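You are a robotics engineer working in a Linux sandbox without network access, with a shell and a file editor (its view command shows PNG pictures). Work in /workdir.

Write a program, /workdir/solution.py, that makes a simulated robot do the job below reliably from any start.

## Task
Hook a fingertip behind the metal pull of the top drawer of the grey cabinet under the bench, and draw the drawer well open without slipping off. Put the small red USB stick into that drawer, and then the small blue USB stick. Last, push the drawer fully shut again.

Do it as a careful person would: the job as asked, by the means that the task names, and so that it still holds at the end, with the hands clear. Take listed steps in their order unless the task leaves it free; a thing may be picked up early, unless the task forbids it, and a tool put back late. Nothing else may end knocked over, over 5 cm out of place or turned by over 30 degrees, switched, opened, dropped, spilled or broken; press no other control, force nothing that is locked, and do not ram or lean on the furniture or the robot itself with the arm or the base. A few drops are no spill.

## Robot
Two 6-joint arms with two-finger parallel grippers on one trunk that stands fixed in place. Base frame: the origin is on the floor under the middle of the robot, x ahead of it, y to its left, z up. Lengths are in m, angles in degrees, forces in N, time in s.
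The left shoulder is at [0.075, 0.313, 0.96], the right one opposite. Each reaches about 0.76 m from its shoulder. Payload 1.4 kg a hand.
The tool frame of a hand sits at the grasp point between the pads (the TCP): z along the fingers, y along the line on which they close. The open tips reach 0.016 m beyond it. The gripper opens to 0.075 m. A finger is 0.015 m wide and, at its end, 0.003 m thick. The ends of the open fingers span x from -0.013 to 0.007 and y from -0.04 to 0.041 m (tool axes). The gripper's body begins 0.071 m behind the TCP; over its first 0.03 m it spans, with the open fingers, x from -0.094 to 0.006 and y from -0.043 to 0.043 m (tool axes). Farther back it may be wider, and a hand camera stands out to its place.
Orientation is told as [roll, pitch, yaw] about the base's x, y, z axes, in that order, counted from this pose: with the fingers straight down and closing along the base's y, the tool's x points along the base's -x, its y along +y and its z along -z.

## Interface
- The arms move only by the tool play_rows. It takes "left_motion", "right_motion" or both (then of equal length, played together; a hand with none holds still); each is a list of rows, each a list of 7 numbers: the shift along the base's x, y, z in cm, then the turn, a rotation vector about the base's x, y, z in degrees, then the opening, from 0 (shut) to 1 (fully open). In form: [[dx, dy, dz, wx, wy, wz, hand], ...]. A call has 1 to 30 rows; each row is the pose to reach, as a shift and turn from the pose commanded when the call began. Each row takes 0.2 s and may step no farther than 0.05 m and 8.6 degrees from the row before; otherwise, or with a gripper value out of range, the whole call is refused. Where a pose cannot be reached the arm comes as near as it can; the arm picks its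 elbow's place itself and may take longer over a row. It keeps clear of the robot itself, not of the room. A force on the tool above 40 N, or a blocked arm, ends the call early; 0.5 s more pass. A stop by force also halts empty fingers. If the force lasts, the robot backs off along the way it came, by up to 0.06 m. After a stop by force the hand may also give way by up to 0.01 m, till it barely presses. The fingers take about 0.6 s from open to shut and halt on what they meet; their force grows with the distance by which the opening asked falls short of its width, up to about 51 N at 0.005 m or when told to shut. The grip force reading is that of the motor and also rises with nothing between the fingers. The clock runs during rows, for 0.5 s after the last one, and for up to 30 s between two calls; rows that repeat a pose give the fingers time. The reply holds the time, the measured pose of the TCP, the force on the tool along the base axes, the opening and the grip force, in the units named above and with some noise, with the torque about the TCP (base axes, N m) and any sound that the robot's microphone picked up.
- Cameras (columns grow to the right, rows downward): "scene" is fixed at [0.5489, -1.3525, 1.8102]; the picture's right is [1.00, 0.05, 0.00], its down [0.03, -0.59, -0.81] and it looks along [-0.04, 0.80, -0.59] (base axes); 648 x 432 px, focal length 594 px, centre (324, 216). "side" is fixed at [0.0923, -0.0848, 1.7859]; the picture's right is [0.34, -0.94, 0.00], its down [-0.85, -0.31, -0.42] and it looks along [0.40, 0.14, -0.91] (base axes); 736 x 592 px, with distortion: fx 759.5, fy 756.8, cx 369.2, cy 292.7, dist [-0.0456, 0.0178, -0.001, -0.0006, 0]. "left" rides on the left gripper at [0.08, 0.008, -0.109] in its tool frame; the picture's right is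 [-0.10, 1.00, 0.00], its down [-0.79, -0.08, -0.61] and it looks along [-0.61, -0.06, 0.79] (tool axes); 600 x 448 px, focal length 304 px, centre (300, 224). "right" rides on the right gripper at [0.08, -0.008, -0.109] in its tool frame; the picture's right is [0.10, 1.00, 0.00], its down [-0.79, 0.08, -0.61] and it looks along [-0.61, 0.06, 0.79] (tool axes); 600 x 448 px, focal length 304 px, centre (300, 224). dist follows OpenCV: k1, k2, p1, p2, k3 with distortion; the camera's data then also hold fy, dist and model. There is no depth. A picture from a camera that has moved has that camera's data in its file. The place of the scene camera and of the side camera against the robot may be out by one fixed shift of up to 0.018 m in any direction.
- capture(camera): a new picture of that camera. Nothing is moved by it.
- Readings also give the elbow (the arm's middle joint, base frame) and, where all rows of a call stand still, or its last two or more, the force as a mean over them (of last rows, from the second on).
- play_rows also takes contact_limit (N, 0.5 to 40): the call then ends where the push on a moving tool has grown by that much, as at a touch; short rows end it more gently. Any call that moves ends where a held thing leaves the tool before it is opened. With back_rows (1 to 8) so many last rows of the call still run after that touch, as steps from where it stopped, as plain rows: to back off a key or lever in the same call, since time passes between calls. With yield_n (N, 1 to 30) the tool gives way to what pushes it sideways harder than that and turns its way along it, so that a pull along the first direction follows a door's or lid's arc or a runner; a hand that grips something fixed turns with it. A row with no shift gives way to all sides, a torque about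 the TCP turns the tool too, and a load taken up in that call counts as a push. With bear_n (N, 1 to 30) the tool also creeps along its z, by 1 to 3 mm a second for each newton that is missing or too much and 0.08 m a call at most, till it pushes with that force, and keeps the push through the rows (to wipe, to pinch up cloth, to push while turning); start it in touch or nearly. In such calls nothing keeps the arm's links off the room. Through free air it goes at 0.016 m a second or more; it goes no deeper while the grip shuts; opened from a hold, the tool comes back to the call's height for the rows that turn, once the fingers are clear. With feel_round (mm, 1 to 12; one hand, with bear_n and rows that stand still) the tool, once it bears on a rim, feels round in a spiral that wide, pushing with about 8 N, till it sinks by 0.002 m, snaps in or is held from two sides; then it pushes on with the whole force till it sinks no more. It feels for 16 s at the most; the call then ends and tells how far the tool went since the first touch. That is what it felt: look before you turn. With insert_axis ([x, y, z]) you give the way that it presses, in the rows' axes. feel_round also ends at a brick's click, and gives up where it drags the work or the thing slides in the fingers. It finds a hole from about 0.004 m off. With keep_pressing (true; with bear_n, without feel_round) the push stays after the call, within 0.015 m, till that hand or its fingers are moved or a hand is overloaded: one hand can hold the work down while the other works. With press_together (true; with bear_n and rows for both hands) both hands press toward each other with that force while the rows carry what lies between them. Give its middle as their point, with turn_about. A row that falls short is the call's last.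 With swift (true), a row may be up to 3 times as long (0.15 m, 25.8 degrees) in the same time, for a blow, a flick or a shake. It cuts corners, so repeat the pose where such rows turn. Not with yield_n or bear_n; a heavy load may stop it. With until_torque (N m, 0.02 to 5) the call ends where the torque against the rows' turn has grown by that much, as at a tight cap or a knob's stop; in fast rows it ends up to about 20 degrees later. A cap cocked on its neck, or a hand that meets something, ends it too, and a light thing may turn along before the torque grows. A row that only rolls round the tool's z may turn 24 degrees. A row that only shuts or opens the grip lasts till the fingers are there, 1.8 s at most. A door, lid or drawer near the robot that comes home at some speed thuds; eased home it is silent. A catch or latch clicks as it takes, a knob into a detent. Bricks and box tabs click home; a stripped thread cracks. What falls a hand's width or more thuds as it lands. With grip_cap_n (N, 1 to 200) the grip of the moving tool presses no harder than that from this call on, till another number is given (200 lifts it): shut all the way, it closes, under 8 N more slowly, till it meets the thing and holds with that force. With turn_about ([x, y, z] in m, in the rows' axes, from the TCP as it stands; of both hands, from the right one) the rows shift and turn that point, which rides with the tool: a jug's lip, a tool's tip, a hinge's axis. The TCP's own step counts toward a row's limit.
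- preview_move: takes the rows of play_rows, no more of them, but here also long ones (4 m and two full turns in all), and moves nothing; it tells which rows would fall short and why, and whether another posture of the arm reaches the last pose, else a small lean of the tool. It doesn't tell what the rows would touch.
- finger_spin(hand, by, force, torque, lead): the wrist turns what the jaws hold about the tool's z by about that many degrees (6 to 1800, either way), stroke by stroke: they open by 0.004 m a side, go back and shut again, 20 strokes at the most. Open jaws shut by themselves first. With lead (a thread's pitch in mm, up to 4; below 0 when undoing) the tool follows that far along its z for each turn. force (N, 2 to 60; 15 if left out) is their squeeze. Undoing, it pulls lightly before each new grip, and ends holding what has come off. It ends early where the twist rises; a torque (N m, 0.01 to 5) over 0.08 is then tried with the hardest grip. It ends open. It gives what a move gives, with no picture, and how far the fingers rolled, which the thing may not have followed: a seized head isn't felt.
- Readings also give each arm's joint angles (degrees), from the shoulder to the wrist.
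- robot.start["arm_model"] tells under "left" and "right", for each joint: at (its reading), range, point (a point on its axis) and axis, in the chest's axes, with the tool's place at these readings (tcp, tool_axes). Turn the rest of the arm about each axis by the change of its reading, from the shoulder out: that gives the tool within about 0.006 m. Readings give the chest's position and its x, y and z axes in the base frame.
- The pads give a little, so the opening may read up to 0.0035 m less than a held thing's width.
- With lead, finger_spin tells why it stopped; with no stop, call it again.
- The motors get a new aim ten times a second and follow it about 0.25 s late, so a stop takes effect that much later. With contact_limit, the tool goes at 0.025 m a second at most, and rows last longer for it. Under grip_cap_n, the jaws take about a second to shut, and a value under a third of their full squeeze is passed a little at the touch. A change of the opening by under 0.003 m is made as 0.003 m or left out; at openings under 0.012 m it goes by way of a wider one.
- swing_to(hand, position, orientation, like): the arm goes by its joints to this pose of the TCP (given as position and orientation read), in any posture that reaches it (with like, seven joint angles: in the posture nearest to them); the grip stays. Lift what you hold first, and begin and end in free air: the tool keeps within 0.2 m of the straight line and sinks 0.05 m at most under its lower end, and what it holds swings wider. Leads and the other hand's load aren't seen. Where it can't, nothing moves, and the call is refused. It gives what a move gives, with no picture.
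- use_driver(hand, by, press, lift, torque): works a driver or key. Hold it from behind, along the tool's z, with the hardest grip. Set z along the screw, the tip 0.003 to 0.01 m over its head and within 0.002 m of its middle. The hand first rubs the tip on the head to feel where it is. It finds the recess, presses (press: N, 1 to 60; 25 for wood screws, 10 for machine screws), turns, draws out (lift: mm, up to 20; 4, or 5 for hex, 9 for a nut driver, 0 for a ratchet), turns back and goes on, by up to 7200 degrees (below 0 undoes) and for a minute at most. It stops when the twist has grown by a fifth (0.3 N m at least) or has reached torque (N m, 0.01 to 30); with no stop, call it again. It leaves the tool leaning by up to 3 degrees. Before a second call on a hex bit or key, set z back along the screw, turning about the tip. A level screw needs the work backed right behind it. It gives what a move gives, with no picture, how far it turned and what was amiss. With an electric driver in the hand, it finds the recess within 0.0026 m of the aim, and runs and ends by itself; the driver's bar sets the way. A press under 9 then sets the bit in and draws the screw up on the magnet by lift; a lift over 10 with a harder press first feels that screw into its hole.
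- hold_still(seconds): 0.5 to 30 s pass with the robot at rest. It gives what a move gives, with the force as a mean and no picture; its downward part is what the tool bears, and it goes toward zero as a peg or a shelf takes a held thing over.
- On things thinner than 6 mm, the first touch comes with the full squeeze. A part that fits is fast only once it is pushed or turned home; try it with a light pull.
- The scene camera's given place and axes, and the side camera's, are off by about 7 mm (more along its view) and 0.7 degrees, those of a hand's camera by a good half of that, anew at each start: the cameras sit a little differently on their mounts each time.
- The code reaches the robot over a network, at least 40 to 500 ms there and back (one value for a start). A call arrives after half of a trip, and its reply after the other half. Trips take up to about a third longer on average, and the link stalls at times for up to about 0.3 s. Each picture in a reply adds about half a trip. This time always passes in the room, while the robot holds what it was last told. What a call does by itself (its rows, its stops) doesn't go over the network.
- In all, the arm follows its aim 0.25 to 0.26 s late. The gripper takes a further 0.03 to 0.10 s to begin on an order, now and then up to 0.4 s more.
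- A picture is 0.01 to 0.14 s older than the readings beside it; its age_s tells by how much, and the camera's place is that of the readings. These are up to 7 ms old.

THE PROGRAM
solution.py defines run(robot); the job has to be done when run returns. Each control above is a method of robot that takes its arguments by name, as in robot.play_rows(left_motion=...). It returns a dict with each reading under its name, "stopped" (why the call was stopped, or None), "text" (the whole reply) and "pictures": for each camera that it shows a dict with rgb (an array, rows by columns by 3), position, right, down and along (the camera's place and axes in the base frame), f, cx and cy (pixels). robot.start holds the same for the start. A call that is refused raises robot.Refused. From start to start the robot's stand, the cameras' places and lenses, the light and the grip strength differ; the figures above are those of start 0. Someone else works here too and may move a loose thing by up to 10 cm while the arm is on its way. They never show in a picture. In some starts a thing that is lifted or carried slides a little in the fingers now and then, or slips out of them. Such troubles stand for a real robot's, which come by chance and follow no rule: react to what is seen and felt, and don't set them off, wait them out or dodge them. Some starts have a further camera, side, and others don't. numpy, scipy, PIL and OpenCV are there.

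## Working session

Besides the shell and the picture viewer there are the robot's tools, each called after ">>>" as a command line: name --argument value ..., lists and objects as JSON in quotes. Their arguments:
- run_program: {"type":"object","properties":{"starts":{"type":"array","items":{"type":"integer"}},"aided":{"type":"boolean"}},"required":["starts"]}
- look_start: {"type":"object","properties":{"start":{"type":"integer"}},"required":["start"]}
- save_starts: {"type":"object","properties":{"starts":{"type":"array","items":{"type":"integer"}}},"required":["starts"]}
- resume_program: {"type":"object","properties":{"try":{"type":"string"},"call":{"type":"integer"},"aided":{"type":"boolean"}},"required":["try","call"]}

Start 0 reads:
time: 0.0
left_position: [0.3072, 0.5471, 0.9567]
left_orientation: [0.9, 0.0, 0.1]
left_wrist_force: [-0.4, 0.1, -0.6]
left_moment: [0.02, -0.01, 0.05]
left_finger_gap: 0.075
left_finger_force: 0.1
left_joint angles: [-40.0, 24.0, 0.0, 80.8, 74.7, 90.7, -39.9]
left_elbow: [0.1569, 0.382, 1.2009]
right_position: [0.3636, -0.1515, 0.9061]
right_orientation: [0.4, -0.1, 0.2]
right_wrist_force: [0.1, -0.2, 1.3]
right_moment: [0.01, -0.03, 0.01]
right_finger_gap: 0.075
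right_finger_force: 0.1
right_joint angles: [23.0, 24.8, 0.0, 91.2, 63.8, 89.7, 22.8]
right_elbow: [0.1802, -0.2489, 1.2001]
chest position: [0.0001, 0.0001, 0.96]
chest axes: [[1.0, 0.0, 0.0], [0.0, 1.0, 0.0], [0.0, 0.0, 1.0]]
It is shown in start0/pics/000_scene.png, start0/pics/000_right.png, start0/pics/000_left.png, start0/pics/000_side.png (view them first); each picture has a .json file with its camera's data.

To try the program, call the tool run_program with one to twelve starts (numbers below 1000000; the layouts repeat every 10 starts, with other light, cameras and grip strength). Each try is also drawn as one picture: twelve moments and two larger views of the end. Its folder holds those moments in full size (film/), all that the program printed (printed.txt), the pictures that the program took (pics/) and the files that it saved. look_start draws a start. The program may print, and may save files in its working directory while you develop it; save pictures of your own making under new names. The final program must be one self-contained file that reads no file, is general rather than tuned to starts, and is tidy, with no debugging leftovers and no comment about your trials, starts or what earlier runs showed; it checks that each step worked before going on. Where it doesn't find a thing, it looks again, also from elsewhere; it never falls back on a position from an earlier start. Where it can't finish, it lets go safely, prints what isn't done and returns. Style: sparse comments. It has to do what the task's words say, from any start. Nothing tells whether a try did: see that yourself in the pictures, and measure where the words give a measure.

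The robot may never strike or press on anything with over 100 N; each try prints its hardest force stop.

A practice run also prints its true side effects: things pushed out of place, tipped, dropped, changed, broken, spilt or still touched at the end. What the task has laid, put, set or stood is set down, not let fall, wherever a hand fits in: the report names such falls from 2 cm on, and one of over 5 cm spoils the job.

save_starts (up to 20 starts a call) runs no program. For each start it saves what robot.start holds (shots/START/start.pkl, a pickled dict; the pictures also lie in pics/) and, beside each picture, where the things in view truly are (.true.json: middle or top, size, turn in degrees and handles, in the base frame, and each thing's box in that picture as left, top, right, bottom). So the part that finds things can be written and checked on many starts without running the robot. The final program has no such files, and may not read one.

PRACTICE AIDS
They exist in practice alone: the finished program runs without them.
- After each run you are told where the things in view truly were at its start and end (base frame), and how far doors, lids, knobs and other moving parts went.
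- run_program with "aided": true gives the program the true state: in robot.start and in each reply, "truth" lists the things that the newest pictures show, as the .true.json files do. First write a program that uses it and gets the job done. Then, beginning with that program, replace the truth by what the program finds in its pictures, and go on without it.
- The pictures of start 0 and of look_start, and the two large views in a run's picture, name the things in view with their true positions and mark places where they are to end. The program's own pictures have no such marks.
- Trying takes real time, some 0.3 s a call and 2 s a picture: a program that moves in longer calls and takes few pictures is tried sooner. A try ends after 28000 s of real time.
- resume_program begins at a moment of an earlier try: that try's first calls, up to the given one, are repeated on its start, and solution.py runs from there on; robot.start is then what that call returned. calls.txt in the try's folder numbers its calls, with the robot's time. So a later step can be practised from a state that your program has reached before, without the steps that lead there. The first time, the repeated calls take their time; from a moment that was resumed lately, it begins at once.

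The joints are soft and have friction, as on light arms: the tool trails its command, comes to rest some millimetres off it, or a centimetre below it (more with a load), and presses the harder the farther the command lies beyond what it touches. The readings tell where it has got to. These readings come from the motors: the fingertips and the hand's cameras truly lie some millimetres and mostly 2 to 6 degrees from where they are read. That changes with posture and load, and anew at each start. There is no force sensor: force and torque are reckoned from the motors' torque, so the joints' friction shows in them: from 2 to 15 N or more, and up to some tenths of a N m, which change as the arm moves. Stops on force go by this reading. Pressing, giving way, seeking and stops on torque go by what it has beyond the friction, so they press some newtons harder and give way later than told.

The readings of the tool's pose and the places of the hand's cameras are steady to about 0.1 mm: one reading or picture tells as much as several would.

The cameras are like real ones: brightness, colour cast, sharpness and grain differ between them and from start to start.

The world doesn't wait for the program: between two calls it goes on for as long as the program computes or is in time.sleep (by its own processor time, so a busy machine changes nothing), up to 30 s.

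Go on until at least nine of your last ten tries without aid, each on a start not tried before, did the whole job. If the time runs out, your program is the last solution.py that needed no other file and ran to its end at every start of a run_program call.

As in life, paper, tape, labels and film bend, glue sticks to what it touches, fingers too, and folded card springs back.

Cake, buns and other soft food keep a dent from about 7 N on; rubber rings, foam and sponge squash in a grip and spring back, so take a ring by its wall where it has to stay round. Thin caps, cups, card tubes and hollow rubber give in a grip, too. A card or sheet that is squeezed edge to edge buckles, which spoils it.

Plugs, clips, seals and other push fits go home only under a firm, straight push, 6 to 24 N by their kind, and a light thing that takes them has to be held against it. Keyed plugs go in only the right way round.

```bash
cd /workdir; ls -laR . | head -60; for f in start0/pics/*.json; do echo $f; cat $f; echo; done; nproc; free -g; python3 -c "import cv2, scipy, numpy; print(cv2.__version__, scipy.__version__, numpy.__version__)"
```

```text
.:
total 16
drwxr-xr-x  4 agent agent 4096 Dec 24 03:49 .
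drwxr-xr-x 22 root  root  4096 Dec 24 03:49 ..
drwxr-xr-x  2 agent agent 4096 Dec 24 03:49 pics
drwxr-xr-x  3 agent agent 4096 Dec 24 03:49 start0

./pics:
total 8
drwxr-xr-x 2 agent agent 4096 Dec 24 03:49 .
drwxr-xr-x 4 agent agent 4096 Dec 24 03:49 ..

./start0:
total 12
drwxr-xr-x 3 agent agent 4096 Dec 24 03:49 .
drwxr-xr-x 4 agent agent 4096 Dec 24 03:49 ..
drwxr-xr-x 2 agent agent 4096 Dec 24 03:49 pics

./start0/pics:
total 1600
drwxr-xr-x 2 agent agent   4096 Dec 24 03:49 .
drwxr-xr-x 3 agent agent   4096 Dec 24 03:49 ..
-rw-r--r-- 1 agent agent    199 Jan  1  1970 000_left.json
-rw-r--r-- 1 agent agent 398221 Jan  1  1970 000_left.png
-rw-r--r-- 1 agent agent    198 Jan  1  1970 000_right.json
-rw-r--r-- 1 agent agent 310144 Jan  1  1970 000_right.png
-rw-r--r-- 1 agent agent    198 Jan  1  1970 000_scene.json
-rw-r--r-- 1 agent agent 360948 Jan  1  1970 000_scene.png
-rw-r--r-- 1 agent agent    277 Jan  1  1970 000_side.json
-rw-r--r-- 1 agent agent 536098 Jan  1  1970 000_side.png
start0/pics/000_left.json
{"position": [0.2274, 0.5529, 1.0663], "right": [0.0944, 0.9954, 0.0167], "down": [0.7869, -0.0848, 0.6113], "along": [0.6098, -0.0446, -0.7913], "f": 303.6, "cx": 300.0, "cy": 224.0, "age_s": 0.039}
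start0/pics/000_right.json
{"position": [0.2825, -0.1602, 1.0151], "right": [-0.1021, 0.9947, 0.0081], "down": [0.7854, 0.0756, 0.6143], "along": [0.6104, 0.0691, -0.789], "f": 303.6, "cx": 300.0, "cy": 224.0, "age_s": 0.047}
start0/pics/000_scene.json
{"position": [0.5489, -1.3525, 1.8102], "right": [0.9989, 0.0477, 0.0], "down": [0.0283, -0.5924, -0.8052], "along": [-0.0384, 0.8042, -0.5931], "f": 593.5, "cx": 324.0, "cy": 216.0, "age_s": 0.113}
start0/pics/000_side.json
{"position": [0.0923, -0.0848, 1.7859], "right": [0.3426, -0.9395, 0.0], "down": [-0.852, -0.3107, -0.4215], "along": [0.3959, 0.1444, -0.9068], "f": 759.5, "cx": 369.2, "cy": 292.7, "fy": 756.8, "dist": [-0.0456, 0.0178, -0.001, -0.0006, 0], "model": "radial", "age_s": 0.061}
2
               total        used        free      shared  buff/cache   available
Mem:               3           0           3           0           0           3
Swap:              0           0           0
4.12.0 1.16.1 2.3.5
```

View /workdir/start0/pics/000_scene.png

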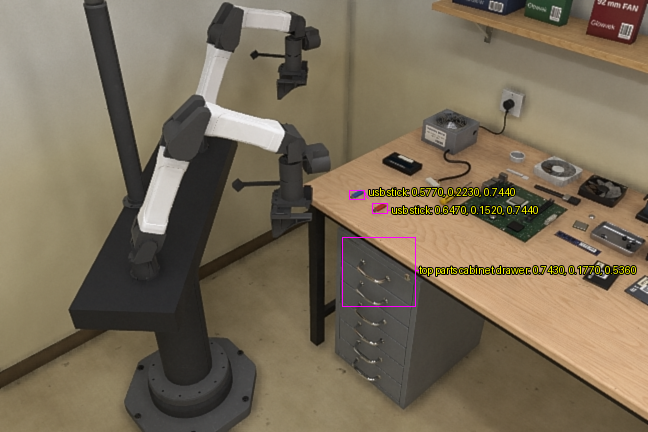

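View /workdir/start0/pics/000_side.png

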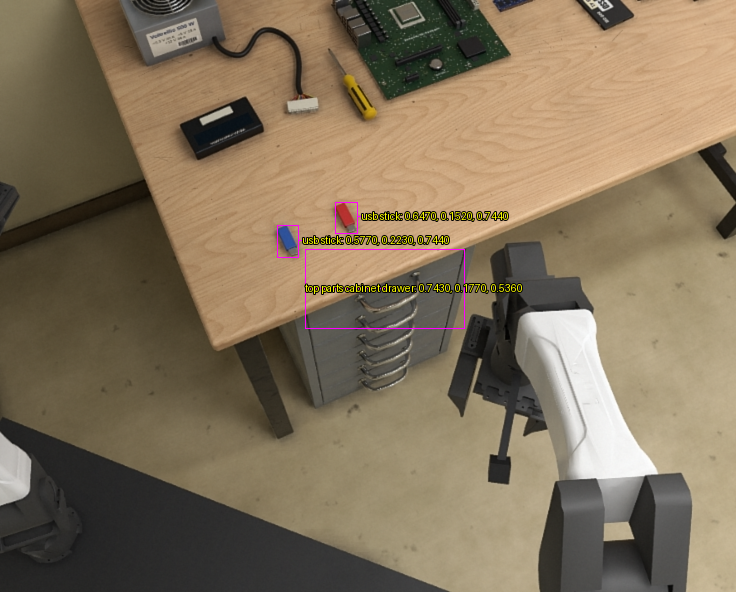

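View /workdir/start0/pics/000_right.png

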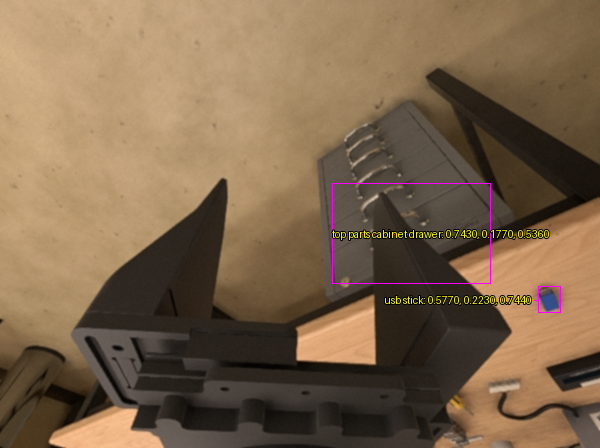

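View /workdir/start0/pics/000_left.png

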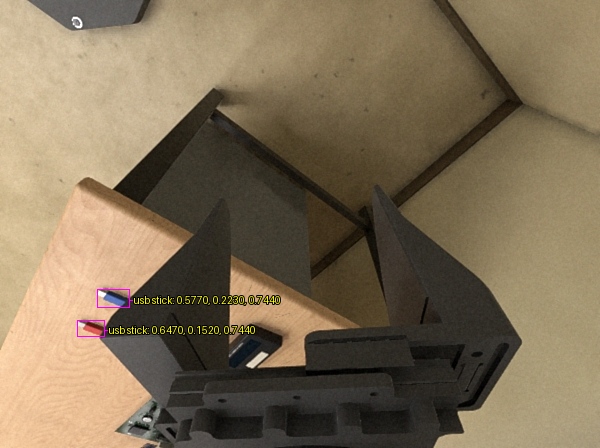

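>>> save_starts --starts '[0,1,2,3,4,5,6,7,8,9,10,11,12,13,14,15,16,17,18,19]'

```text
shots/0: start.pkl, pics/000_scene.true.json, pics/000_right.true.json, pics/000_left.true.json, pics/000_side.true.json
shots/1: start.pkl, pics/000_scene.true.json, pics/000_right.true.json, pics/000_left.true.json, pics/000_side.true.json
shots/2: start.pkl, pics/000_scene.true.json, pics/000_right.true.json, pics/000_left.true.json, pics/000_side.true.json
shots/3: start.pkl, pics/000_scene.true.json, pics/000_right.true.json, pics/000_left.true.json, pics/000_side.true.json
shots/4: start.pkl, pics/000_scene.true.json, pics/000_right.true.json, pics/000_left.true.json, pics/000_side.true.json
shots/5: start.pkl, pics/000_scene.true.json, pics/000_right.true.json, pics/000_left.true.json, pics/000_side.true.json
shots/6: start.pkl, pics/000_scene.true.json, pics/000_right.true.json, pics/000_left.true.json, pics/000_side.true.json
shots/7: start.pkl, pics/000_scene.true.json, pics/000_right.true.json, pics/000_left.true.json, pics/000_side.true.json
shots/8: start.pkl, pics/000_scene.true.json, pics/000_right.true.json, pics/000_left.true.json, pics/000_side.true.json
shots/9: start.pkl, pics/000_scene.true.json, pics/000_right.true.json, pics/000_left.true.json, pics/000_side.true.json
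shots/10: start.pkl, pics/000_scene.true.json, pics/000_right.true.json, pics/000_left.true.json, pics/000_side.true.json
shots/11: start.pkl, pics/000_scene.true.json, pics/000_right.true.json, pics/000_left.true.json, pics/000_side.true.json
shots/12: start.pkl, pics/000_scene.true.json, pics/000_right.true.json, pics/000_left.true.json, pics/000_side.true.json
shots/13: start.pkl, pics/000_scene.true.json, pics/000_right.true.json, pics/000_left.true.json, pics/000_side.true.json
shots/14: start.pkl, pics/000_scene.true.json, pics/000_right.true.json, pics/000_left.true.json, pics/000_side.true.json
shots/15: start.pkl, pics/000_scene.true.json, pics/000_right.true.json, pics/000_left.true.json, pics/000_side.true.json
shots/16: start.pkl, pics/000_scene.true.json, pics/000_right.true.json, pics/000_left.true.json, pics/000_side.true.json
shots/17: start.pkl, pics/000_scene.true.json, pics/000_right.true.json, pics/000_left.true.json, pics/000_side.true.json
shots/18: start.pkl, pics/000_scene.true.json, pics/000_right.true.json, pics/000_left.true.json, pics/000_side.true.json
shots/19: start.pkl, pics/000_scene.true.json, pics/000_right.true.json, pics/000_left.true.json, pics/000_side.true.json
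```

```bash
cd /workdir; ls shots/0 shots/0/pics; cat shots/0/pics/000_scene.true.json; echo; python3 -c "
import pickle,pprint
d=pickle.load(open('shots/0/start.pkl','rb'))
for k,v in d.items():
    if k=='pictures':
        for c,p in v.items(): print(c,{a:(b.shape if a=='rgb' else b) for a,b in p.items()})
    else: print(k, end=': '); pprint.pprint(v,width=200)
"
for i in $(seq 0 19); do echo $i; cat shots/$i/pics/000_scene.true.json | tr -d ' \n'; echo; done
```

```text
shots/0:
pics
start.pkl

shots/0/pics:
000_left.json
000_left.png
000_left.true.json
000_right.json
000_right.png
000_right.true.json
000_scene.json
000_scene.png
000_scene.true.json
000_side.json
000_side.png
000_side.true.json
{"time_s": 0.0, "things": [{"name": "top parts cabinet drawer", "centre": [0.743, 0.177, 0.536], "handles": [[0.615, 0.049, 0.552]], "moves": "slides", "axis": [-0.71, -0.71, 0.0], "now": 0.0, "shut_open": [0.0, 0.375], "box": [342, 237, 415, 306]}, {"name": "usb stick", "centre": [0.647, 0.152, 0.744], "size": [0.018, 0.009, 0.053], "yaw": -45.0, "tilt": 90, "foot_top_z": [0.74, 0.749], "box": [372, 203, 387, 213]}, {"name": "usb stick", "centre": [0.577, 0.223, 0.744], "size": [0.018, 0.009, 0.053], "yaw": -45.0, "tilt": 90, "foot_top_z": [0.74, 0.749], "box": [349, 190, 364, 199]}]}
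stopped: None
text: ('time: 0.0\n'
 'left_position: [0.3072, 0.5471, 0.9567]\n'
 'left_orientation: [0.9, 0.0, 0.1]\n'
 'left_wrist_force: [-0.4, 0.1, -0.6]\n'
 'left_moment: [0.02, -0.01, 0.05]\n'
 'left_finger_gap: 0.075\n'
 'left_finger_force: 0.1\n'
 'left_joint angles: [-40.0, 24.0, 0.0, 80.8, 74.7, 90.7, -39.9]\n'
 'left_elbow: [0.1569, 0.382, 1.2009]\n'
 'right_position: [0.3636, -0.1515, 0.9061]\n'
 'right_orientation: [0.4, -0.1, 0.2]\n'
 'right_wrist_force: [0.1, -0.2, 1.3]\n'
 'right_moment: [0.01, -0.03, 0.01]\n'
 'right_finger_gap: 0.075\n'
 'right_finger_force: 0.1\n'
 'right_joint angles: [23.0, 24.8, 0.0, 91.2, 63.8, 89.7, 22.8]\n'
 'right_elbow: [0.1802, -0.2489, 1.2001]\n'
 'chest position: [0.0001, 0.0001, 0.96]\n'
 'chest axes: [[1.0, 0.0, 0.0], [0.0, 1.0, 0.0], [0.0, 0.0, 1.0]]')
time: 0.0
left_position: [0.3072, 0.5471, 0.9567]
left_orientation: [0.9, 0.0, 0.1]
left_wrist_force: [-0.4, 0.1, -0.6]
left_moment: [0.02, -0.01, 0.05]
left_finger_gap: 0.075
left_finger_force: 0.1
left_joint angles: [-40.0, 24.0, 0.0, 80.8, 74.7, 90.7, -39.9]
left_elbow: [0.1569, 0.382, 1.2009]
right_position: [0.3636, -0.1515, 0.9061]
right_orientation: [0.4, -0.1, 0.2]
right_wrist_force: [0.1, -0.2, 1.3]
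right_moment: [0.01, -0.03, 0.01]
right_finger_gap: 0.075
right_finger_force: 0.1
right_joint angles: [23.0, 24.8, 0.0, 91.2, 63.8, 89.7, 22.8]
right_elbow: [0.1802, -0.2489, 1.2001]
chest position: [0.0001, 0.0001, 0.96]
chest axes: [[1.0, 0.0, 0.0], [0.0, 1.0, 0.0], [0.0, 0.0, 1.0]]
scene {'position': array([ 0.5489, -1.3525,  1.8102]), 'right': array([0.9989, 0.0477, 0.    ]), 'down': array([ 0.0283, -0.5924, -0.8052]), 'along': array([-0.0384,  0.8042, -0.5931]), 'f': 593.5, 'cx': 324.0, 'cy': 216.0, 'age_s': 0.113, 'rgb': (432, 648, 3)}
right {'position': array([ 0.2825, -0.1602,  1.0151]), 'right': array([-0.1021,  0.9947,  0.0081]), 'down': array([0.7854, 0.0756, 0.6143]), 'along': array([ 0.6104,  0.0691, -0.789 ]), 'f': 303.6, 'cx': 300.0, 'cy': 224.0, 'age_s': 0.047, 'rgb': (448, 600, 3)}
left {'position': array([0.2274, 0.5529, 1.0663]), 'right': array([0.0944, 0.9954, 0.0167]), 'down': array([ 0.7869, -0.0848,  0.6113]), 'along': array([ 0.6098, -0.0446, -0.7913]), 'f': 303.6, 'cx': 300.0, 'cy': 224.0, 'age_s': 0.039, 'rgb': (448, 600, 3)}
side {'position': array([ 0.0923, -0.0848,  1.7859]), 'right': array([ 0.3426, -0.9395,  0.    ]), 'down': array([-0.852 , -0.3107, -0.4215]), 'along': array([ 0.3959,  0.1444, -0.9068]), 'f': 759.5, 'cx': 369.2, 'cy': 292.7, 'fy': 756.8, 'dist': array([-0.0456,  0.0178, -0.001 , -0.0006,  0.    ]), 'model': 'radial', 'age_s': 0.061, 'rgb': (592, 736, 3)}
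arm_model: {'left': {'at': [-40.02, 23.98, 0.0, 80.77, 74.68, 90.68, -39.89],
          'axis': [[0.0, 0.0, -1.0], [-0.6431, 0.7658, 0.0], [0.0, 0.0, 0.0], [-0.6431, 0.7658, 0.0], [-0.6431, 0.7658, 0.0], [0.7657, 0.6431, 0.0099], [0.0, -0.0154, 0.9999]],
          'point': [[0.06, 0.3, -0.0409], [0.0753, 0.3128, 0.0], [0.0753, 0.3128, 0.0], [0.1575, 0.3818, 0.2412], [0.3506, 0.544, 0.2369], [0.3814, 0.5699, 0.1632], [0.3512, 0.5451, 0.1276]],
          'range': [[-148.0, 173.0], [-88.0, 118.0], [0.0, 0.0], [2.0, 175.0], [-88.0, 88.0], [2.0, 178.0], [-118.0, 118.0]],
          'slides': [False, False, False, False, False, False, False],
          'tcp': [0.3072, 0.547, -0.0034],
          'tool_axes': [[-1.0, -0.0024, -0.0001], [-0.0024, 0.9999, 0.0154], [0.0, 0.0154, -0.9999]]},
 'right': {'at': [23.02, 24.75, 0.0, 91.2, 63.8, 89.66, 22.79],
           'axis': [[0.0, 0.0, 1.0], [-0.3911, 0.9204, 0.0], [0.0, 0.0, 0.0], [-0.3911, 0.9204, 0.0], [-0.3911, 0.9204, 0.0], [-0.9203, -0.3911, -0.0042], [0.0016, 0.007, -1.0]],
           'point': [[0.06, -0.3, -0.0409], [0.0784, -0.2922, 0.0], [0.0784, -0.2922, 0.0], [0.1801, -0.2489, 0.2397], [0.407, -0.1525, 0.1865], [0.4437, -0.137, 0.1126], [0.4074, -0.1521, 0.0772]],
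           'range': [[-148.0, 173.0], [-88.0, 118.0], [0.0, 0.0], [2.0, 175.0], [-88.0, 88.0], [2.0, 178.0], [-118.0, 118.0]],
           'slides': [False, False, False, False, False, False, False],
           'tcp': [0.3636, -0.1514, -0.0539],
           'tool_axes': [[-1.0, -0.004, -0.0016], [-0.0041, 1.0, 0.007], [0.0016, 0.007, -1.0]]}}
0
{"time_s":0.0,"things":[{"name":"toppartscabinetdrawer","centre":[0.743,0.177,0.536],"handles":[[0.615,0.049,0.552]],"moves":"slides","axis":[-0.71,-0.71,0.0],"now":0.0,"shut_open":[0.0,0.375],"box":[342,237,415,306]},{"name":"usbstick","centre":[0.647,0.152,0.744],"size":[0.018,0.009,0.053],"yaw":-45.0,"tilt":90,"foot_top_z":[0.74,0.749],"box":[372,203,387,213]},{"name":"usbstick","centre":[0.577,0.223,0.744],"size":[0.018,0.009,0.053],"yaw":-45.0,"tilt":90,"foot_top_z":[0.74,0.749],"box":[349,190,364,199]}]}
1
{"time_s":0.0,"things":[{"name":"toppartscabinetdrawer","centre":[0.707,0.212,0.536],"handles":[[0.58,0.085,0.552]],"moves":"slides","axis":[-0.71,-0.71,0.0],"now":0.0,"shut_open":[0.0,0.375],"box":[351,252,435,381]},{"name":"usbstick","centre":[0.612,0.188,0.744],"size":[0.018,0.009,0.053],"yaw":-45.0,"tilt":90,"foot_top_z":[0.74,0.749],"box":[397,215,425,233]},{"name":"usbstick","centre":[0.541,0.258,0.744],"size":[0.018,0.009,0.053],"yaw":-45.0,"tilt":90,"foot_top_z":[0.74,0.749],"box":[368,179,395,196]}]}
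2
{"time_s":0.0,"things":[{"name":"toppartscabinetdrawer","centre":[0.566,-0.283,0.536],"handles":[[0.438,-0.156,0.552]],"moves":"slides","axis":[-0.71,0.71,0.0],"now":0.0,"shut_open":[0.0,0.375],"box":[253,226,359,291]},{"name":"usbstick","centre":[0.541,-0.188,0.744],"size":[0.018,0.009,0.053],"yaw":-135.0,"tilt":90,"foot_top_z":[0.74,0.749],"box":[272,187,287,201]},{"name":"usbstick","centre":[0.612,-0.117,0.744],"size":[0.018,0.009,0.053],"yaw":-135.0,"tilt":90,"foot_top_z":[0.74,0.749],"box":[235,199,250,214]},{"name":"coincell","centre":[0.503,-0.532,0.752],"size":[0.02,0.02,0.003],"yaw":-135.0,"tilt":0,"foot_top_z":[0.75,0.753]},{"name":"screwdriver","centre":[0.633,-0.442,0.751],"size":[0.025,0.022,0.17],"yaw":-133.0,"tilt":90,"foot_top_z":[0.735,0.767],"box":[264,123,296,153]},{"name":"widesupplyplug","centre":[0.694,-0.375,0.745],"size":[0.052,0.011,0.032],"yaw":-150.0,"tilt":90,"foot_top_z":[0.74,0.751],"box":[240,142,259,153]},{"name":"sparemotherboard","centre":[0.559,-0.604,0.76],"size":[0.244,0.244,0.04],"yaw":-135.0,"tilt":0,"foot_top_z":[0.74,0.78],"box":[265,98,370,134]},{"name":"processor","centre":[0.59,-0.626,0.753],"size":[0.04,0.04,0.005],"yaw":-135.0,"tilt":0,"foot_top_z":[0.75,0.755]}]}
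3
{"time_s":0.0,"things":[{"name":"toppartscabinetdrawer","centre":[0.743,0.177,0.536],"handles":[[0.615,0.049,0.552]],"moves":"slides","axis":[-0.71,-0.71,0.0],"now":0.0,"shut_open":[0.0,0.375],"box":[364,242,483,304]},{"name":"usbstick","centre":[0.647,0.152,0.744],"size":[0.018,0.009,0.053],"yaw":-45.0,"tilt":90,"foot_top_z":[0.74,0.749],"box":[408,186,421,199]},{"name":"usbstick","centre":[0.577,0.223,0.744],"size":[0.018,0.009,0.053],"yaw":-45.0,"tilt":90,"foot_top_z":[0.74,0.749],"box":[371,178,384,190]}]}
4
{"time_s":0.0,"things":[{"name":"toppartscabinetdrawer","centre":[0.707,0.212,0.536],"handles":[[0.58,0.085,0.552]],"moves":"slides","axis":[-0.71,-0.71,0.0],"now":0.0,"shut_open":[0.0,0.375],"box":[357,258,449,394]},{"name":"usbstick","centre":[0.612,0.188,0.744],"size":[0.018,0.009,0.053],"yaw":-45.0,"tilt":90,"foot_top_z":[0.74,0.749],"box":[401,211,429,225]},{"name":"usbstick","centre":[0.541,0.258,0.744],"size":[0.018,0.009,0.053],"yaw":-45.0,"tilt":90,"foot_top_z":[0.74,0.749],"box":[373,186,400,198]}]}
5
{"time_s":0.0,"things":[{"name":"toppartscabinetdrawer","centre":[0.566,-0.283,0.536],"handles":[[0.438,-0.156,0.552]],"moves":"slides","axis":[-0.71,0.71,0.0],"now":0.0,"shut_open":[0.0,0.375],"box":[239,216,324,344]},{"name":"usbstick","centre":[0.541,-0.188,0.744],"size":[0.018,0.009,0.053],"yaw":-135.0,"tilt":90,"foot_top_z":[0.74,0.749],"box":[226,209,254,226]},{"name":"usbstick","centre":[0.612,-0.117,0.744],"size":[0.018,0.009,0.053],"yaw":-135.0,"tilt":90,"foot_top_z":[0.74,0.749],"box":[191,245,221,264]},{"name":"screwdriver","centre":[0.633,-0.442,0.751],"size":[0.025,0.022,0.17],"yaw":-133.0,"tilt":90,"foot_top_z":[0.735,0.767],"box":[144,126,212,155]},{"name":"coincell","centre":[0.503,-0.532,0.752],"size":[0.02,0.02,0.003],"yaw":-135.0,"tilt":0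,"foot_top_z":[0.75,0.753],"box":[227,99,236,105]},{"name":"widesupplyplug","centre":[0.694,-0.375,0.745],"size":[0.052,0.011,0.032],"yaw":-150.0,"tilt":90,"foot_top_z":[0.74,0.751],"box":[136,157,164,178]},{"name":"sparemotherboard","centre":[0.559,-0.604,0.76],"size":[0.244,0.244,0.04],"yaw":-135.0,"tilt":0,"foot_top_z":[0.74,0.78],"box":[124,51,253,137]},{"name":"supplytester","centre":[0.799,-0.276,0.751],"size":[0.124,0.07,0.022],"yaw":-131.0,"tilt":0,"foot_top_z":[0.74,0.762],"box":[53,179,130,241]}]}
6
{"time_s":0.0,"things":[{"name":"toppartscabinetdrawer","centre":[0.743,0.177,0.536],"handles":[[0.615,0.049,0.552]],"moves":"slides","axis":[-0.71,-0.71,0.0],"now":0.0,"shut_open":[0.0,0.375],"box":[327,225,452,295]},{"name":"usbstick","centre":[0.647,0.152,0.744],"size":[0.018,0.009,0.053],"yaw":-45.0,"tilt":90,"foot_top_z":[0.74,0.749],"box":[374,171,389,190]},{"name":"usbstick","centre":[0.577,0.223,0.744],"size":[0.018,0.009,0.053],"yaw":-45.0,"tilt":90,"foot_top_z":[0.74,0.749],"box":[333,158,349,175]}]}
7
{"time_s":0.0,"things":[{"name":"toppartscabinetdrawer","centre":[0.707,0.213,0.536],"handles":[[0.58,0.085,0.552]],"moves":"slides","axis":[-0.71,-0.71,0.0],"now":0.0,"shut_open":[0.0,0.375],"box":[438,293,506,432]},{"name":"usbstick","centre":[0.612,0.188,0.744],"size":[0.018,0.009,0.053],"yaw":-45.0,"tilt":90,"foot_top_z":[0.74,0.749],"box":[483,249,515,259]},{"name":"usbstick","centre":[0.541,0.259,0.744],"size":[0.018,0.009,0.053],"yaw":-45.0,"tilt":90,"foot_top_z":[0.74,0.749],"box":[464,223,493,232]},{"name":"supplytester","centre":[0.7,0.446,0.751],"size":[0.124,0.07,0.022],"yaw":-41.0,"tilt":0,"foot_top_z":[0.74,0.762],"box":[559,194,628,233]}]}
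8
{"time_s":0.0,"things":[{"name":"toppartscabinetdrawer","centre":[0.566,-0.283,0.536],"handles":[[0.438,-0.156,0.552]],"moves":"slides","axis":[-0.71,0.71,0.0],"now":0.0,"shut_open":[0.0,0.375],"box":[221,205,347,317]},{"name":"usbstick","centre":[0.541,-0.188,0.744],"size":[0.018,0.009,0.053],"yaw":-135.0,"tilt":90,"foot_top_z":[0.74,0.749],"box":[229,182,254,204]},{"name":"usbstick","centre":[0.612,-0.117,0.744],"size":[0.018,0.009,0.053],"yaw":-135.0,"tilt":90,"foot_top_z":[0.74,0.749],"box":[181,211,207,235]},{"name":"coincell","centre":[0.503,-0.532,0.752],"size":[0.02,0.02,0.003],"yaw":-135.0,"tilt":0,"foot_top_z":[0.75,0.753],"box":[278,65,287,71]},{"name":"solidstatedrive","centre":[0.258,-0.782,0.743],"size":[0.07,0.007,0.1],"yaw":-130.0,"tilt":90,"foot_top_z":[0.74,0.747],"box":[371,0,414,18]},{"name":"memorystick","centre":[0.396,-0.757,0.742],"size":[0.133,0.004,0.031],"yaw":-135.0,"tilt":90,"foot_top_z":[0.74,0.744],"box":[312,0,362,28]},{"name":"sparemotherboard","centre":[0.559,-0.604,0.76],"size":[0.244,0.244,0.04],"yaw":-135.0,"tilt":0,"foot_top_z":[0.74,0.78],"box":[182,6,334,101]},{"name":"processor","centre":[0.59,-0.626,0.753],"size":[0.04,0.04,0.005],"yaw":-135.0,"tilt":0,"foot_top_z":[0.75,0.755],"box":[234,33,260,49]},{"name":"thumbscrew","centre":[0.42,-0.839,0.75],"size":[0.013,0.013,0.017],"yaw":155.0,"tilt":90,"foot_top_z":[0.742,0.758]},{"name":"processor","centre":[0.481,-0.792,0.742],"size":[0.04,0.04,0.005],"yaw":-123.0,"tilt":0,"foot_top_z":[0.74,0.745],"box":[291,0,314,11]},{"name":"screwdriver","centre":[0.633,-0.442,0.751],"size":[0.025,0.022,0.17],"yaw":-133.0,"tilt":90,"foot_top_z":[0.735,0.767],"box":[189,75,244,119]}]}
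9
{"time_s":0.0,"things":[{"name":"toppartscabinetdrawer","centre":[0.743,0.177,0.536],"handles":[[0.615,0.049,0.552]],"moves":"slides","axis":[-0.71,-0.71,0.0],"now":0.0,"shut_open":[0.0,0.375],"box":[335,234,458,320]},{"name":"usbstick","centre":[0.647,0.152,0.744],"size":[0.018,0.009,0.053],"yaw":-45.0,"tilt":90,"foot_top_z":[0.74,0.749],"box":[384,183,402,201]},{"name":"usbstick","centre":[0.577,0.223,0.744],"size":[0.018,0.009,0.053],"yaw":-45.0,"tilt":90,"foot_top_z":[0.74,0.749],"box":[345,166,363,183]},{"name":"supplytester","centre":[0.735,0.41,0.751],"size":[0.124,0.07,0.022],"yaw":-41.0,"tilt":0,"foot_top_z":[0.74,0.762],"box":[372,101,429,136]}]}
10
{"time_s":0.0,"things":[{"name":"toppartscabinetdrawer","centre":[0.743,0.177,0.536],"handles":[[0.615,0.05,0.552]],"moves":"slides","axis":[-0.71,-0.71,0.0],"now":0.0,"shut_open":[0.0,0.375],"box":[333,249,437,329]},{"name":"usbstick","centre":[0.647,0.153,0.744],"size":[0.018,0.009,0.053],"yaw":-45.0,"tilt":90,"foot_top_z":[0.74,0.749],"box":[374,203,391,217]},{"name":"usbstick","centre":[0.577,0.223,0.744],"size":[0.018,0.009,0.053],"yaw":-45.0,"tilt":90,"foot_top_z":[0.74,0.749],"box":[342,189,359,201]}]}
11
{"time_s":0.0,"things":[{"name":"toppartscabinetdrawer","centre":[0.707,0.213,0.536],"handles":[[0.58,0.085,0.552]],"moves":"slides","axis":[-0.71,-0.71,0.0],"now":0.0,"shut_open":[0.0,0.375],"box":[339,219,461,308]},{"name":"usbstick","centre":[0.612,0.188,0.744],"size":[0.018,0.009,0.053],"yaw":-45.0,"tilt":90,"foot_top_z":[0.74,0.749],"box":[389,175,408,195]},{"name":"usbstick","centre":[0.541,0.259,0.744],"size":[0.018,0.009,0.053],"yaw":-45.0,"tilt":90,"foot_top_z":[0.74,0.749],"box":[349,153,368,173]}]}
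12
{"time_s":0.0,"things":[{"name":"toppartscabinetdrawer","centre":[0.566,-0.283,0.536],"handles":[[0.438,-0.156,0.552]],"moves":"slides","axis":[-0.71,0.71,0.0],"now":0.0,"shut_open":[0.0,0.375],"box":[215,243,330,367]},{"name":"usbstick","centre":[0.541,-0.188,0.744],"size":[0.018,0.009,0.053],"yaw":-135.0,"tilt":90,"foot_top_z":[0.74,0.749],"box":[216,212,244,229]},{"name":"usbstick","centre":[0.612,-0.117,0.744],"size":[0.018,0.009,0.053],"yaw":-135.0,"tilt":90,"foot_top_z":[0.74,0.749],"box":[170,240,199,259]},{"name":"coincell","centre":[0.503,-0.532,0.752],"size":[0.02,0.02,0.003],"yaw":-135.0,"tilt":0,"foot_top_z":[0.75,0.753]},{"name":"solidstatedrive","centre":[0.258,-0.782,0.743],"size":[0.07,0.007,0.1],"yaw":-130.0,"tilt":90,"foot_top_z":[0.74,0.747]},{"name":"memorystick","centre":[0.396,-0.757,0.742],"size":[0.133,0.004,0.031],"yaw":-135.0,"tilt":90,"foot_top_z":[0.74,0.744],"box":[273,85,300,96]}]}
13
{"time_s":0.0,"things":[{"name":"toppartscabinetdrawer","centre":[0.743,0.177,0.536],"handles":[[0.615,0.049,0.552]],"moves":"slides","axis":[-0.71,-0.71,0.0],"now":0.0,"shut_open":[0.0,0.375],"box":[349,243,443,328]},{"name":"usbstick","centre":[0.647,0.152,0.744],"size":[0.018,0.009,0.053],"yaw":-45.0,"tilt":90,"foot_top_z":[0.74,0.749],"box":[387,197,406,208]},{"name":"usbstick","centre":[0.577,0.223,0.744],"size":[0.018,0.009,0.053],"yaw":-45.0,"tilt":90,"foot_top_z":[0.74,0.749],"box":[358,183,377,194]}]}
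14
{"time_s":0.0,"things":[{"name":"toppartscabinetdrawer","centre":[0.707,0.213,0.536],"handles":[[0.58,0.085,0.552]],"moves":"slides","axis":[-0.71,-0.71,0.0],"now":0.0,"shut_open":[0.0,0.375],"box":[335,237,472,297]},{"name":"usbstick","centre":[0.612,0.188,0.744],"size":[0.018,0.009,0.053],"yaw":-45.0,"tilt":90,"foot_top_z":[0.74,0.749],"box":[384,170,396,184]},{"name":"usbstick","centre":[0.541,0.259,0.744],"size":[0.018,0.009,0.053],"yaw":-45.0,"tilt":90,"foot_top_z":[0.74,0.749],"box":[340,164,353,177]}]}
15
{"time_s":0.0,"things":[{"name":"toppartscabinetdrawer","centre":[0.566,-0.283,0.536],"handles":[[0.438,-0.156,0.552]],"moves":"slides","axis":[-0.71,0.71,0.0],"now":0.0,"shut_open":[0.0,0.375],"box":[223,225,314,355]},{"name":"usbstick","centre":[0.541,-0.188,0.744],"size":[0.018,0.009,0.053],"yaw":-135.0,"tilt":90,"foot_top_z":[0.74,0.749],"box":[213,213,242,230]},{"name":"usbstick","centre":[0.612,-0.117,0.744],"size":[0.018,0.009,0.053],"yaw":-135.0,"tilt":90,"foot_top_z":[0.74,0.749],"box":[176,247,206,266]},{"name":"coincell","centre":[0.503,-0.532,0.752],"size":[0.02,0.02,0.003],"yaw":-135.0,"tilt":0,"foot_top_z":[0.75,0.753],"box":[220,110,229,115]},{"name":"screwdriver","centre":[0.633,-0.442,0.751],"size":[0.025,0.022,0.17],"yaw":-133.0,"tilt":90,"foot_top_z":[0.735,0.767],"box":[135,133,202,162]},{"name":"widesupplyplug","centre":[0.694,-0.375,0.745],"size":[0.052,0.011,0.032],"yaw":-150.0,"tilt":90,"foot_top_z":[0.74,0.751],"box":[125,163,154,182]}]}
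16
{"time_s":0.0,"things":[{"name":"toppartscabinetdrawer","centre":[0.743,0.177,0.536],"handles":[[0.615,0.05,0.552]],"moves":"slides","axis":[-0.71,-0.71,0.0],"now":0.0,"shut_open":[0.0,0.375],"box":[328,217,453,291]},{"name":"usbstick","centre":[0.647,0.153,0.744],"size":[0.018,0.009,0.053],"yaw":-45.0,"tilt":90,"foot_top_z":[0.74,0.749],"box":[377,167,393,187]},{"name":"usbstick","centre":[0.577,0.223,0.744],"size":[0.018,0.009,0.053],"yaw":-45.0,"tilt":90,"foot_top_z":[0.74,0.749],"box":[335,151,351,170]}]}
17
{"time_s":0.0,"things":[{"name":"toppartscabinetdrawer","centre":[0.707,0.213,0.536],"handles":[[0.58,0.085,0.552]],"moves":"slides","axis":[-0.71,-0.71,0.0],"now":0.0,"shut_open":[0.0,0.375],"box":[341,234,447,308]},{"name":"usbstick","centre":[0.612,0.188,0.744],"size":[0.018,0.009,0.053],"yaw":-45.0,"tilt":90,"foot_top_z":[0.74,0.749],"box":[382,186,398,199]},{"name":"usbstick","centre":[0.541,0.259,0.744],"size":[0.018,0.009,0.053],"yaw":-45.0,"tilt":90,"foot_top_z":[0.74,0.749],"box":[348,173,365,185]}]}
18
{"time_s":0.0,"things":[{"name":"toppartscabinetdrawer","centre":[0.566,-0.283,0.536],"handles":[[0.438,-0.156,0.552]],"moves":"slides","axis":[-0.71,0.71,0.0],"now":0.0,"shut_open":[0.0,0.375],"box":[221,239,325,358]},{"name":"usbstick","centre":[0.541,-0.188,0.744],"size":[0.018,0.009,0.053],"yaw":-135.0,"tilt":90,"foot_top_z":[0.74,0.749],"box":[220,209,247,224]},{"name":"usbstick","centre":[0.612,-0.117,0.744],"size":[0.018,0.009,0.053],"yaw":-135.0,"tilt":90,"foot_top_z":[0.74,0.749],"box":[178,234,206,252]},{"name":"screwdriver","centre":[0.633,-0.442,0.751],"size":[0.025,0.022,0.17],"yaw":-133.0,"tilt":90,"foot_top_z":[0.735,0.767],"box":[160,141,219,168]},{"name":"coincell","centre":[0.503,-0.532,0.752],"size":[0.02,0.02,0.003],"yaw":-135.0,"tilt":0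,"foot_top_z":[0.75,0.753]}]}
19
{"time_s":0.0,"things":[{"name":"toppartscabinetdrawer","centre":[0.743,0.177,0.536],"handles":[[0.615,0.049,0.552]],"moves":"slides","axis":[-0.71,-0.71,0.0],"now":0.0,"shut_open":[0.0,0.375],"box":[338,244,465,331]},{"name":"usbstick","centre":[0.647,0.152,0.744],"size":[0.018,0.009,0.053],"yaw":-45.0,"tilt":90,"foot_top_z":[0.74,0.749],"box":[386,188,404,204]},{"name":"usbstick","centre":[0.577,0.223,0.744],"size":[0.018,0.009,0.053],"yaw":-45.0,"tilt":90,"foot_top_z":[0.74,0.749],"box":[347,174,365,188]}]}
```

```bash
cd /workdir; mkdir -p dev view; cat > dev/mont.py <<'E'
import pickle,cv2,numpy as np,sys
def load(i): return pickle.load(open(f'/workdir/shots/{i}/start.pkl','rb'))
def mont(ims,cols,w=480,h=340):
    out=[]
    for t,im in ims:
        im=cv2.resize(im,(w,h),interpolation=cv2.INTER_AREA).copy()
        cv2.putText(im,str(t),(5,20),0,0.7,(255,255,0),2)
        out.append(im)
    while len(out)%cols: out.append(np.zeros_like(out[0]))
    return np.vstack([np.hstack(out[i:i+cols]) for i in range(0,len(out),cols)])
def save(n,im): cv2.imwrite('/workdir/view/'+n,np.ascontiguousarray(im[...,::-1]))
if __name__=='__main__':
    for cam in ['scene','side']:
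        save(cam+'_m.png',mont([(i,load(i)['pictures'][cam]['rgb']) for i in range(1,13)],4))
    for i in range(20):
        d=load(i); print(i,d['left_position'],d['right_position'],d['left_orientation'],d['right_orientation'],d['chest position'],{c:(p['rgb'].shape[:2],p['f'],'dist' in p) for c,p in d['pictures'].items()}, d['pictures']['scene']['position'],d['pictures']['side']['position'])
E
python3 dev/mont.py
```

```text
0 [0.3072, 0.5471, 0.9567] [0.3636, -0.1515, 0.9061] [0.9, 0.0, 0.1] [0.4, -0.1, 0.2] [0.0001, 0.0001, 0.96] {'scene': ((432, 648), 593.5, False), 'right': ((448, 600), 303.6, False), 'left': ((448, 600), 303.6, False), 'side': ((592, 736), 759.5, True)} [ 0.5489 -1.3525  1.8102] [ 0.0923 -0.0848  1.7859]
1 [0.3233, 0.2304, 0.9494] [0.3229, -0.0676, 0.9304] [0.1, -0.9, 0.1] [-0.2, 0.9, 0.2] [0.0001, -0.0001, 0.9601] {'scene': ((432, 648), 593.5, False), 'right': ((448, 600), 303.6, False), 'left': ((448, 600), 303.6, False), 'side': ((592, 736), 759.5, True)} [ 0.6261 -0.4944  1.6136] [ 0.1307 -0.0551  1.7351]
2 [0.3268, 0.0643, 0.9072] [0.3897, -0.3358, 0.9371] [-0.7, -0.1, -0.3] [0.4, 0.0, 0.5] [-0.0001, 0.0001, 0.9601] {'scene': ((432, 648), 593.5, False), 'right': ((448, 600), 303.6, False), 'left': ((448, 600), 303.6, False), 'side': ((592, 736), 759.5, True)} [0.1308 0.9213 1.6175] [ 0.1511 -0.1811  1.7621]
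3 [0.3071, 0.5469, 0.9074] [0.2563, -0.0926, 1.0057] [0.9, 0.0, 0.1] [0.5, 0.0, 0.0] [0.0001, 0.0001, 0.96] {'scene': ((432, 648), 593.5, False), 'right': ((448, 600), 303.6, False), 'left': ((448, 600), 303.6, False), 'side': ((592, 736), 759.5, True)} [ 0.0504 -1.0343  1.473 ] [ 0.3073 -0.1159  1.8273]
4 [0.3198, 0.2323, 0.957] [0.3265, -0.0637, 0.9372] [0.3, -0.2, 0.1] [0.4, 0.1, 0.3] [-0.0, 0.0001, 0.96] {'scene': ((432, 648), 593.5, False), 'right': ((448, 600), 303.6, False), 'left': ((448, 600), 303.6, False), 'side': ((592, 736), 759.5, True)} [ 0.7198 -0.7182  1.3656] [ 0.3454 -1.0818  2.1047]
5 [0.2667, 0.0516, 0.9521] [0.3995, -0.2496, 0.9319] [-0.5, 0.2, -0.2] [-0.3, -0.1, 0.1] [-0.0002, 0.0001, 0.9599] {'scene': ((432, 648), 593.5, False), 'right': ((448, 600), 303.6, False), 'left': ((448, 600), 303.6, False), 'side': ((592, 736), 759.5, True)} [0.5759 0.563  1.5218] [0.1835 0.0854 1.7522]
6 [0.2483, 0.48, 0.9794] [0.3228, -0.0834, 0.9065] [0.8, 0.1, 0.1] [0.5, -0.1, 0.1] [-0.0, 0.0, 0.9602] {'scene': ((432, 648), 524.0, False), 'right': ((448, 600), 303.6, False), 'left': ((448, 600), 303.6, False), 'side': ((592, 736), 759.5, True)} [ 0.2631 -0.6015  1.5325] [ 0.5163 -0.128   1.8268]
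7 [0.3627, 0.2218, 0.9299] [0.3144, -0.1084, 0.9663] [0.2, -0.4, -0.1] [0.6, 0.0, 0.2] [0.0, 0.0001, 0.9599] {'scene': ((432, 648), 593.5, False), 'right': ((448, 600), 303.6, False), 'left': ((448, 600), 303.6, False), 'side': ((592, 736), 674.4, True)} [ 0.9047 -0.7112  1.2727] [ 0.2389 -0.6836  1.399 ]
8 [0.2675, 0.0615, 0.9918] [0.224, -0.5037, 0.9625] [0.2, -0.5, 0.0] [-0.3, -0.1, -0.1] [-0.0, -0.0001, 0.96] {'scene': ((432, 648), 590.1, False), 'right': ((448, 600), 303.6, False), 'left': ((448, 600), 303.6, False), 'side': ((592, 736), 746.6, True)} [0.3623 0.4834 1.5019] [ 0.09   -0.0219  1.7356]
9 [0.4055, 0.2332, 0.9297] [0.3762, -0.1149, 0.9061] [0.3, -0.5, 0.0] [0.3, 0.2, 0.1] [-0.0001, 0.0, 0.9599] {'scene': ((432, 648), 523.8, False), 'right': ((448, 600), 303.6, False), 'left': ((448, 600), 303.6, False), 'side': ((592, 736), 759.5, True)} [ 0.3526 -0.6525  1.4899] [ 0.2746 -0.0103  1.7755]
10 [0.2472, 0.4791, 0.9908] [0.3106, -0.1234, 0.9962] [0.7, 0.3, 0.2] [-0.1, -0.3, 0.2] [-0.0001, -0.0, 0.96] {'scene': ((432, 648), 593.5, False), 'right': ((448, 600), 303.6, False), 'left': ((448, 600), 303.6, False), 'side': ((592, 736), 759.5, True)} [ 0.3593 -1.0105  1.6041] [0.2232 0.0926 1.8482]
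11 [0.3486, 0.1903, 0.9311] [0.3246, -0.0606, 0.9058] [0.0, -0.9, 0.0] [-0.2, 0.8, 0.3] [0.0001, 0.0001, 0.9599] {'scene': ((432, 648), 544.9, False), 'right': ((448, 600), 303.6, False), 'left': ((448, 600), 303.6, False), 'side': ((592, 736), 759.5, True)} [ 0.3509 -0.4786  1.622 ] [ 0.4344 -0.1138  2.1448]
12 [0.3241, 0.0759, 0.9479] [0.2219, -0.5016, 1.0101] [-0.7, -0.1, -0.2] [-0.7, 0.2, -0.2] [-0.0001, 0.0001, 0.9599] {'scene': ((432, 648), 576.6, False), 'right': ((448, 600), 303.6, False), 'left': ((448, 600), 303.6, False), 'side': ((592, 736), 696.6, True)} [0.4635 0.6173 1.3274] [0.1866 0.0033 1.7482]
13 [0.2893, 0.1684, 0.9803] [0.3156, -0.1092, 0.9365] [0.3, -0.2, 0.0] [0.5, -0.1, -0.1] [-0.0, 0.0001, 0.96] {'scene': ((432, 648), 593.5, False), 'right': ((448, 600), 303.6, False), 'left': ((448, 600), 303.6, False), 'side': ((592, 736), 759.5, True)} [ 0.5243 -1.1162  1.4757] [ 0.3333 -0.1694  2.1295]
14 [0.332, 0.2138, 0.9049] [0.2608, -0.0766, 0.9786] [0.3, -0.1, 0.0] [0.5, 0.0, 0.3] [-0.0, 0.0001, 0.9601] {'scene': ((432, 648), 522.7, False), 'right': ((448, 600), 303.6, False), 'left': ((448, 600), 303.6, False), 'side': ((592, 736), 759.5, True)} [ 0.0489 -0.6849  1.2762] [ 0.5065 -0.1963  1.7693]
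15 [0.2626, 0.068, 0.9904] [0.3329, -0.2894, 0.9976] [-0.5, 0.3, -0.2] [0.4, -0.1, 0.0] [0.0001, -0.0002, 0.96] {'scene': ((432, 648), 593.5, False), 'right': ((448, 600), 303.6, False), 'left': ((448, 600), 303.6, False), 'side': ((592, 736), 737.6, True)} [0.5681 0.6018 1.4676] [0.102  0.1522 1.7093]
16 [0.2483, 0.4805, 0.9988] [0.2639, -0.0677, 0.9677] [0.8, 0.1, 0.1] [0.5, -0.1, 0.2] [0.0002, -0.0, 0.9601] {'scene': ((432, 648), 535.4, False), 'right': ((448, 600), 303.6, False), 'left': ((448, 600), 303.6, False), 'side': ((592, 736), 759.5, True)} [ 0.2961 -0.5263  1.6086] [ 0.4013 -0.2002  2.1721]
17 [0.318, 0.2333, 0.9888] [0.2685, -0.0432, 0.9523] [-0.3, -0.1, 0.0] [0.6, 0.0, 0.2] [-0.0001, 0.0, 0.9601] {'scene': ((432, 648), 593.5, False), 'right': ((448, 600), 303.6, False), 'left': ((448, 600), 303.6, False), 'side': ((592, 736), 757.1, True)} [ 0.2804 -1.0016  1.5838] [ 0.341  -0.2197  1.7509]
18 [0.2683, 0.0441, 0.9709] [0.3241, -0.224, 0.9709] [-0.6, 0.1, -0.2] [0.5, 0.0, -0.1] [0.0001, -0.0001, 0.9598] {'scene': ((432, 648), 593.5, False), 'right': ((448, 600), 303.6, False), 'left': ((448, 600), 303.6, False), 'side': ((592, 736), 759.5, True)} [0.5119 0.7236 1.349 ] [0.1991 0.0803 1.7567]
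19 [0.2905, 0.1664, 1.0086] [0.3089, -0.126, 0.9665] [0.2, -0.3, -0.1] [0.3, 0.1, -0.1] [0.0001, 0.0001, 0.9601] {'scene': ((432, 648), 524.8, False), 'right': ((448, 600), 303.6, False), 'left': ((448, 600), 303.6, False), 'side': ((592, 736), 759.5, True)} [ 0.3485 -0.7437  1.3797] [ 0.6753 -0.2815  1.7383]
```

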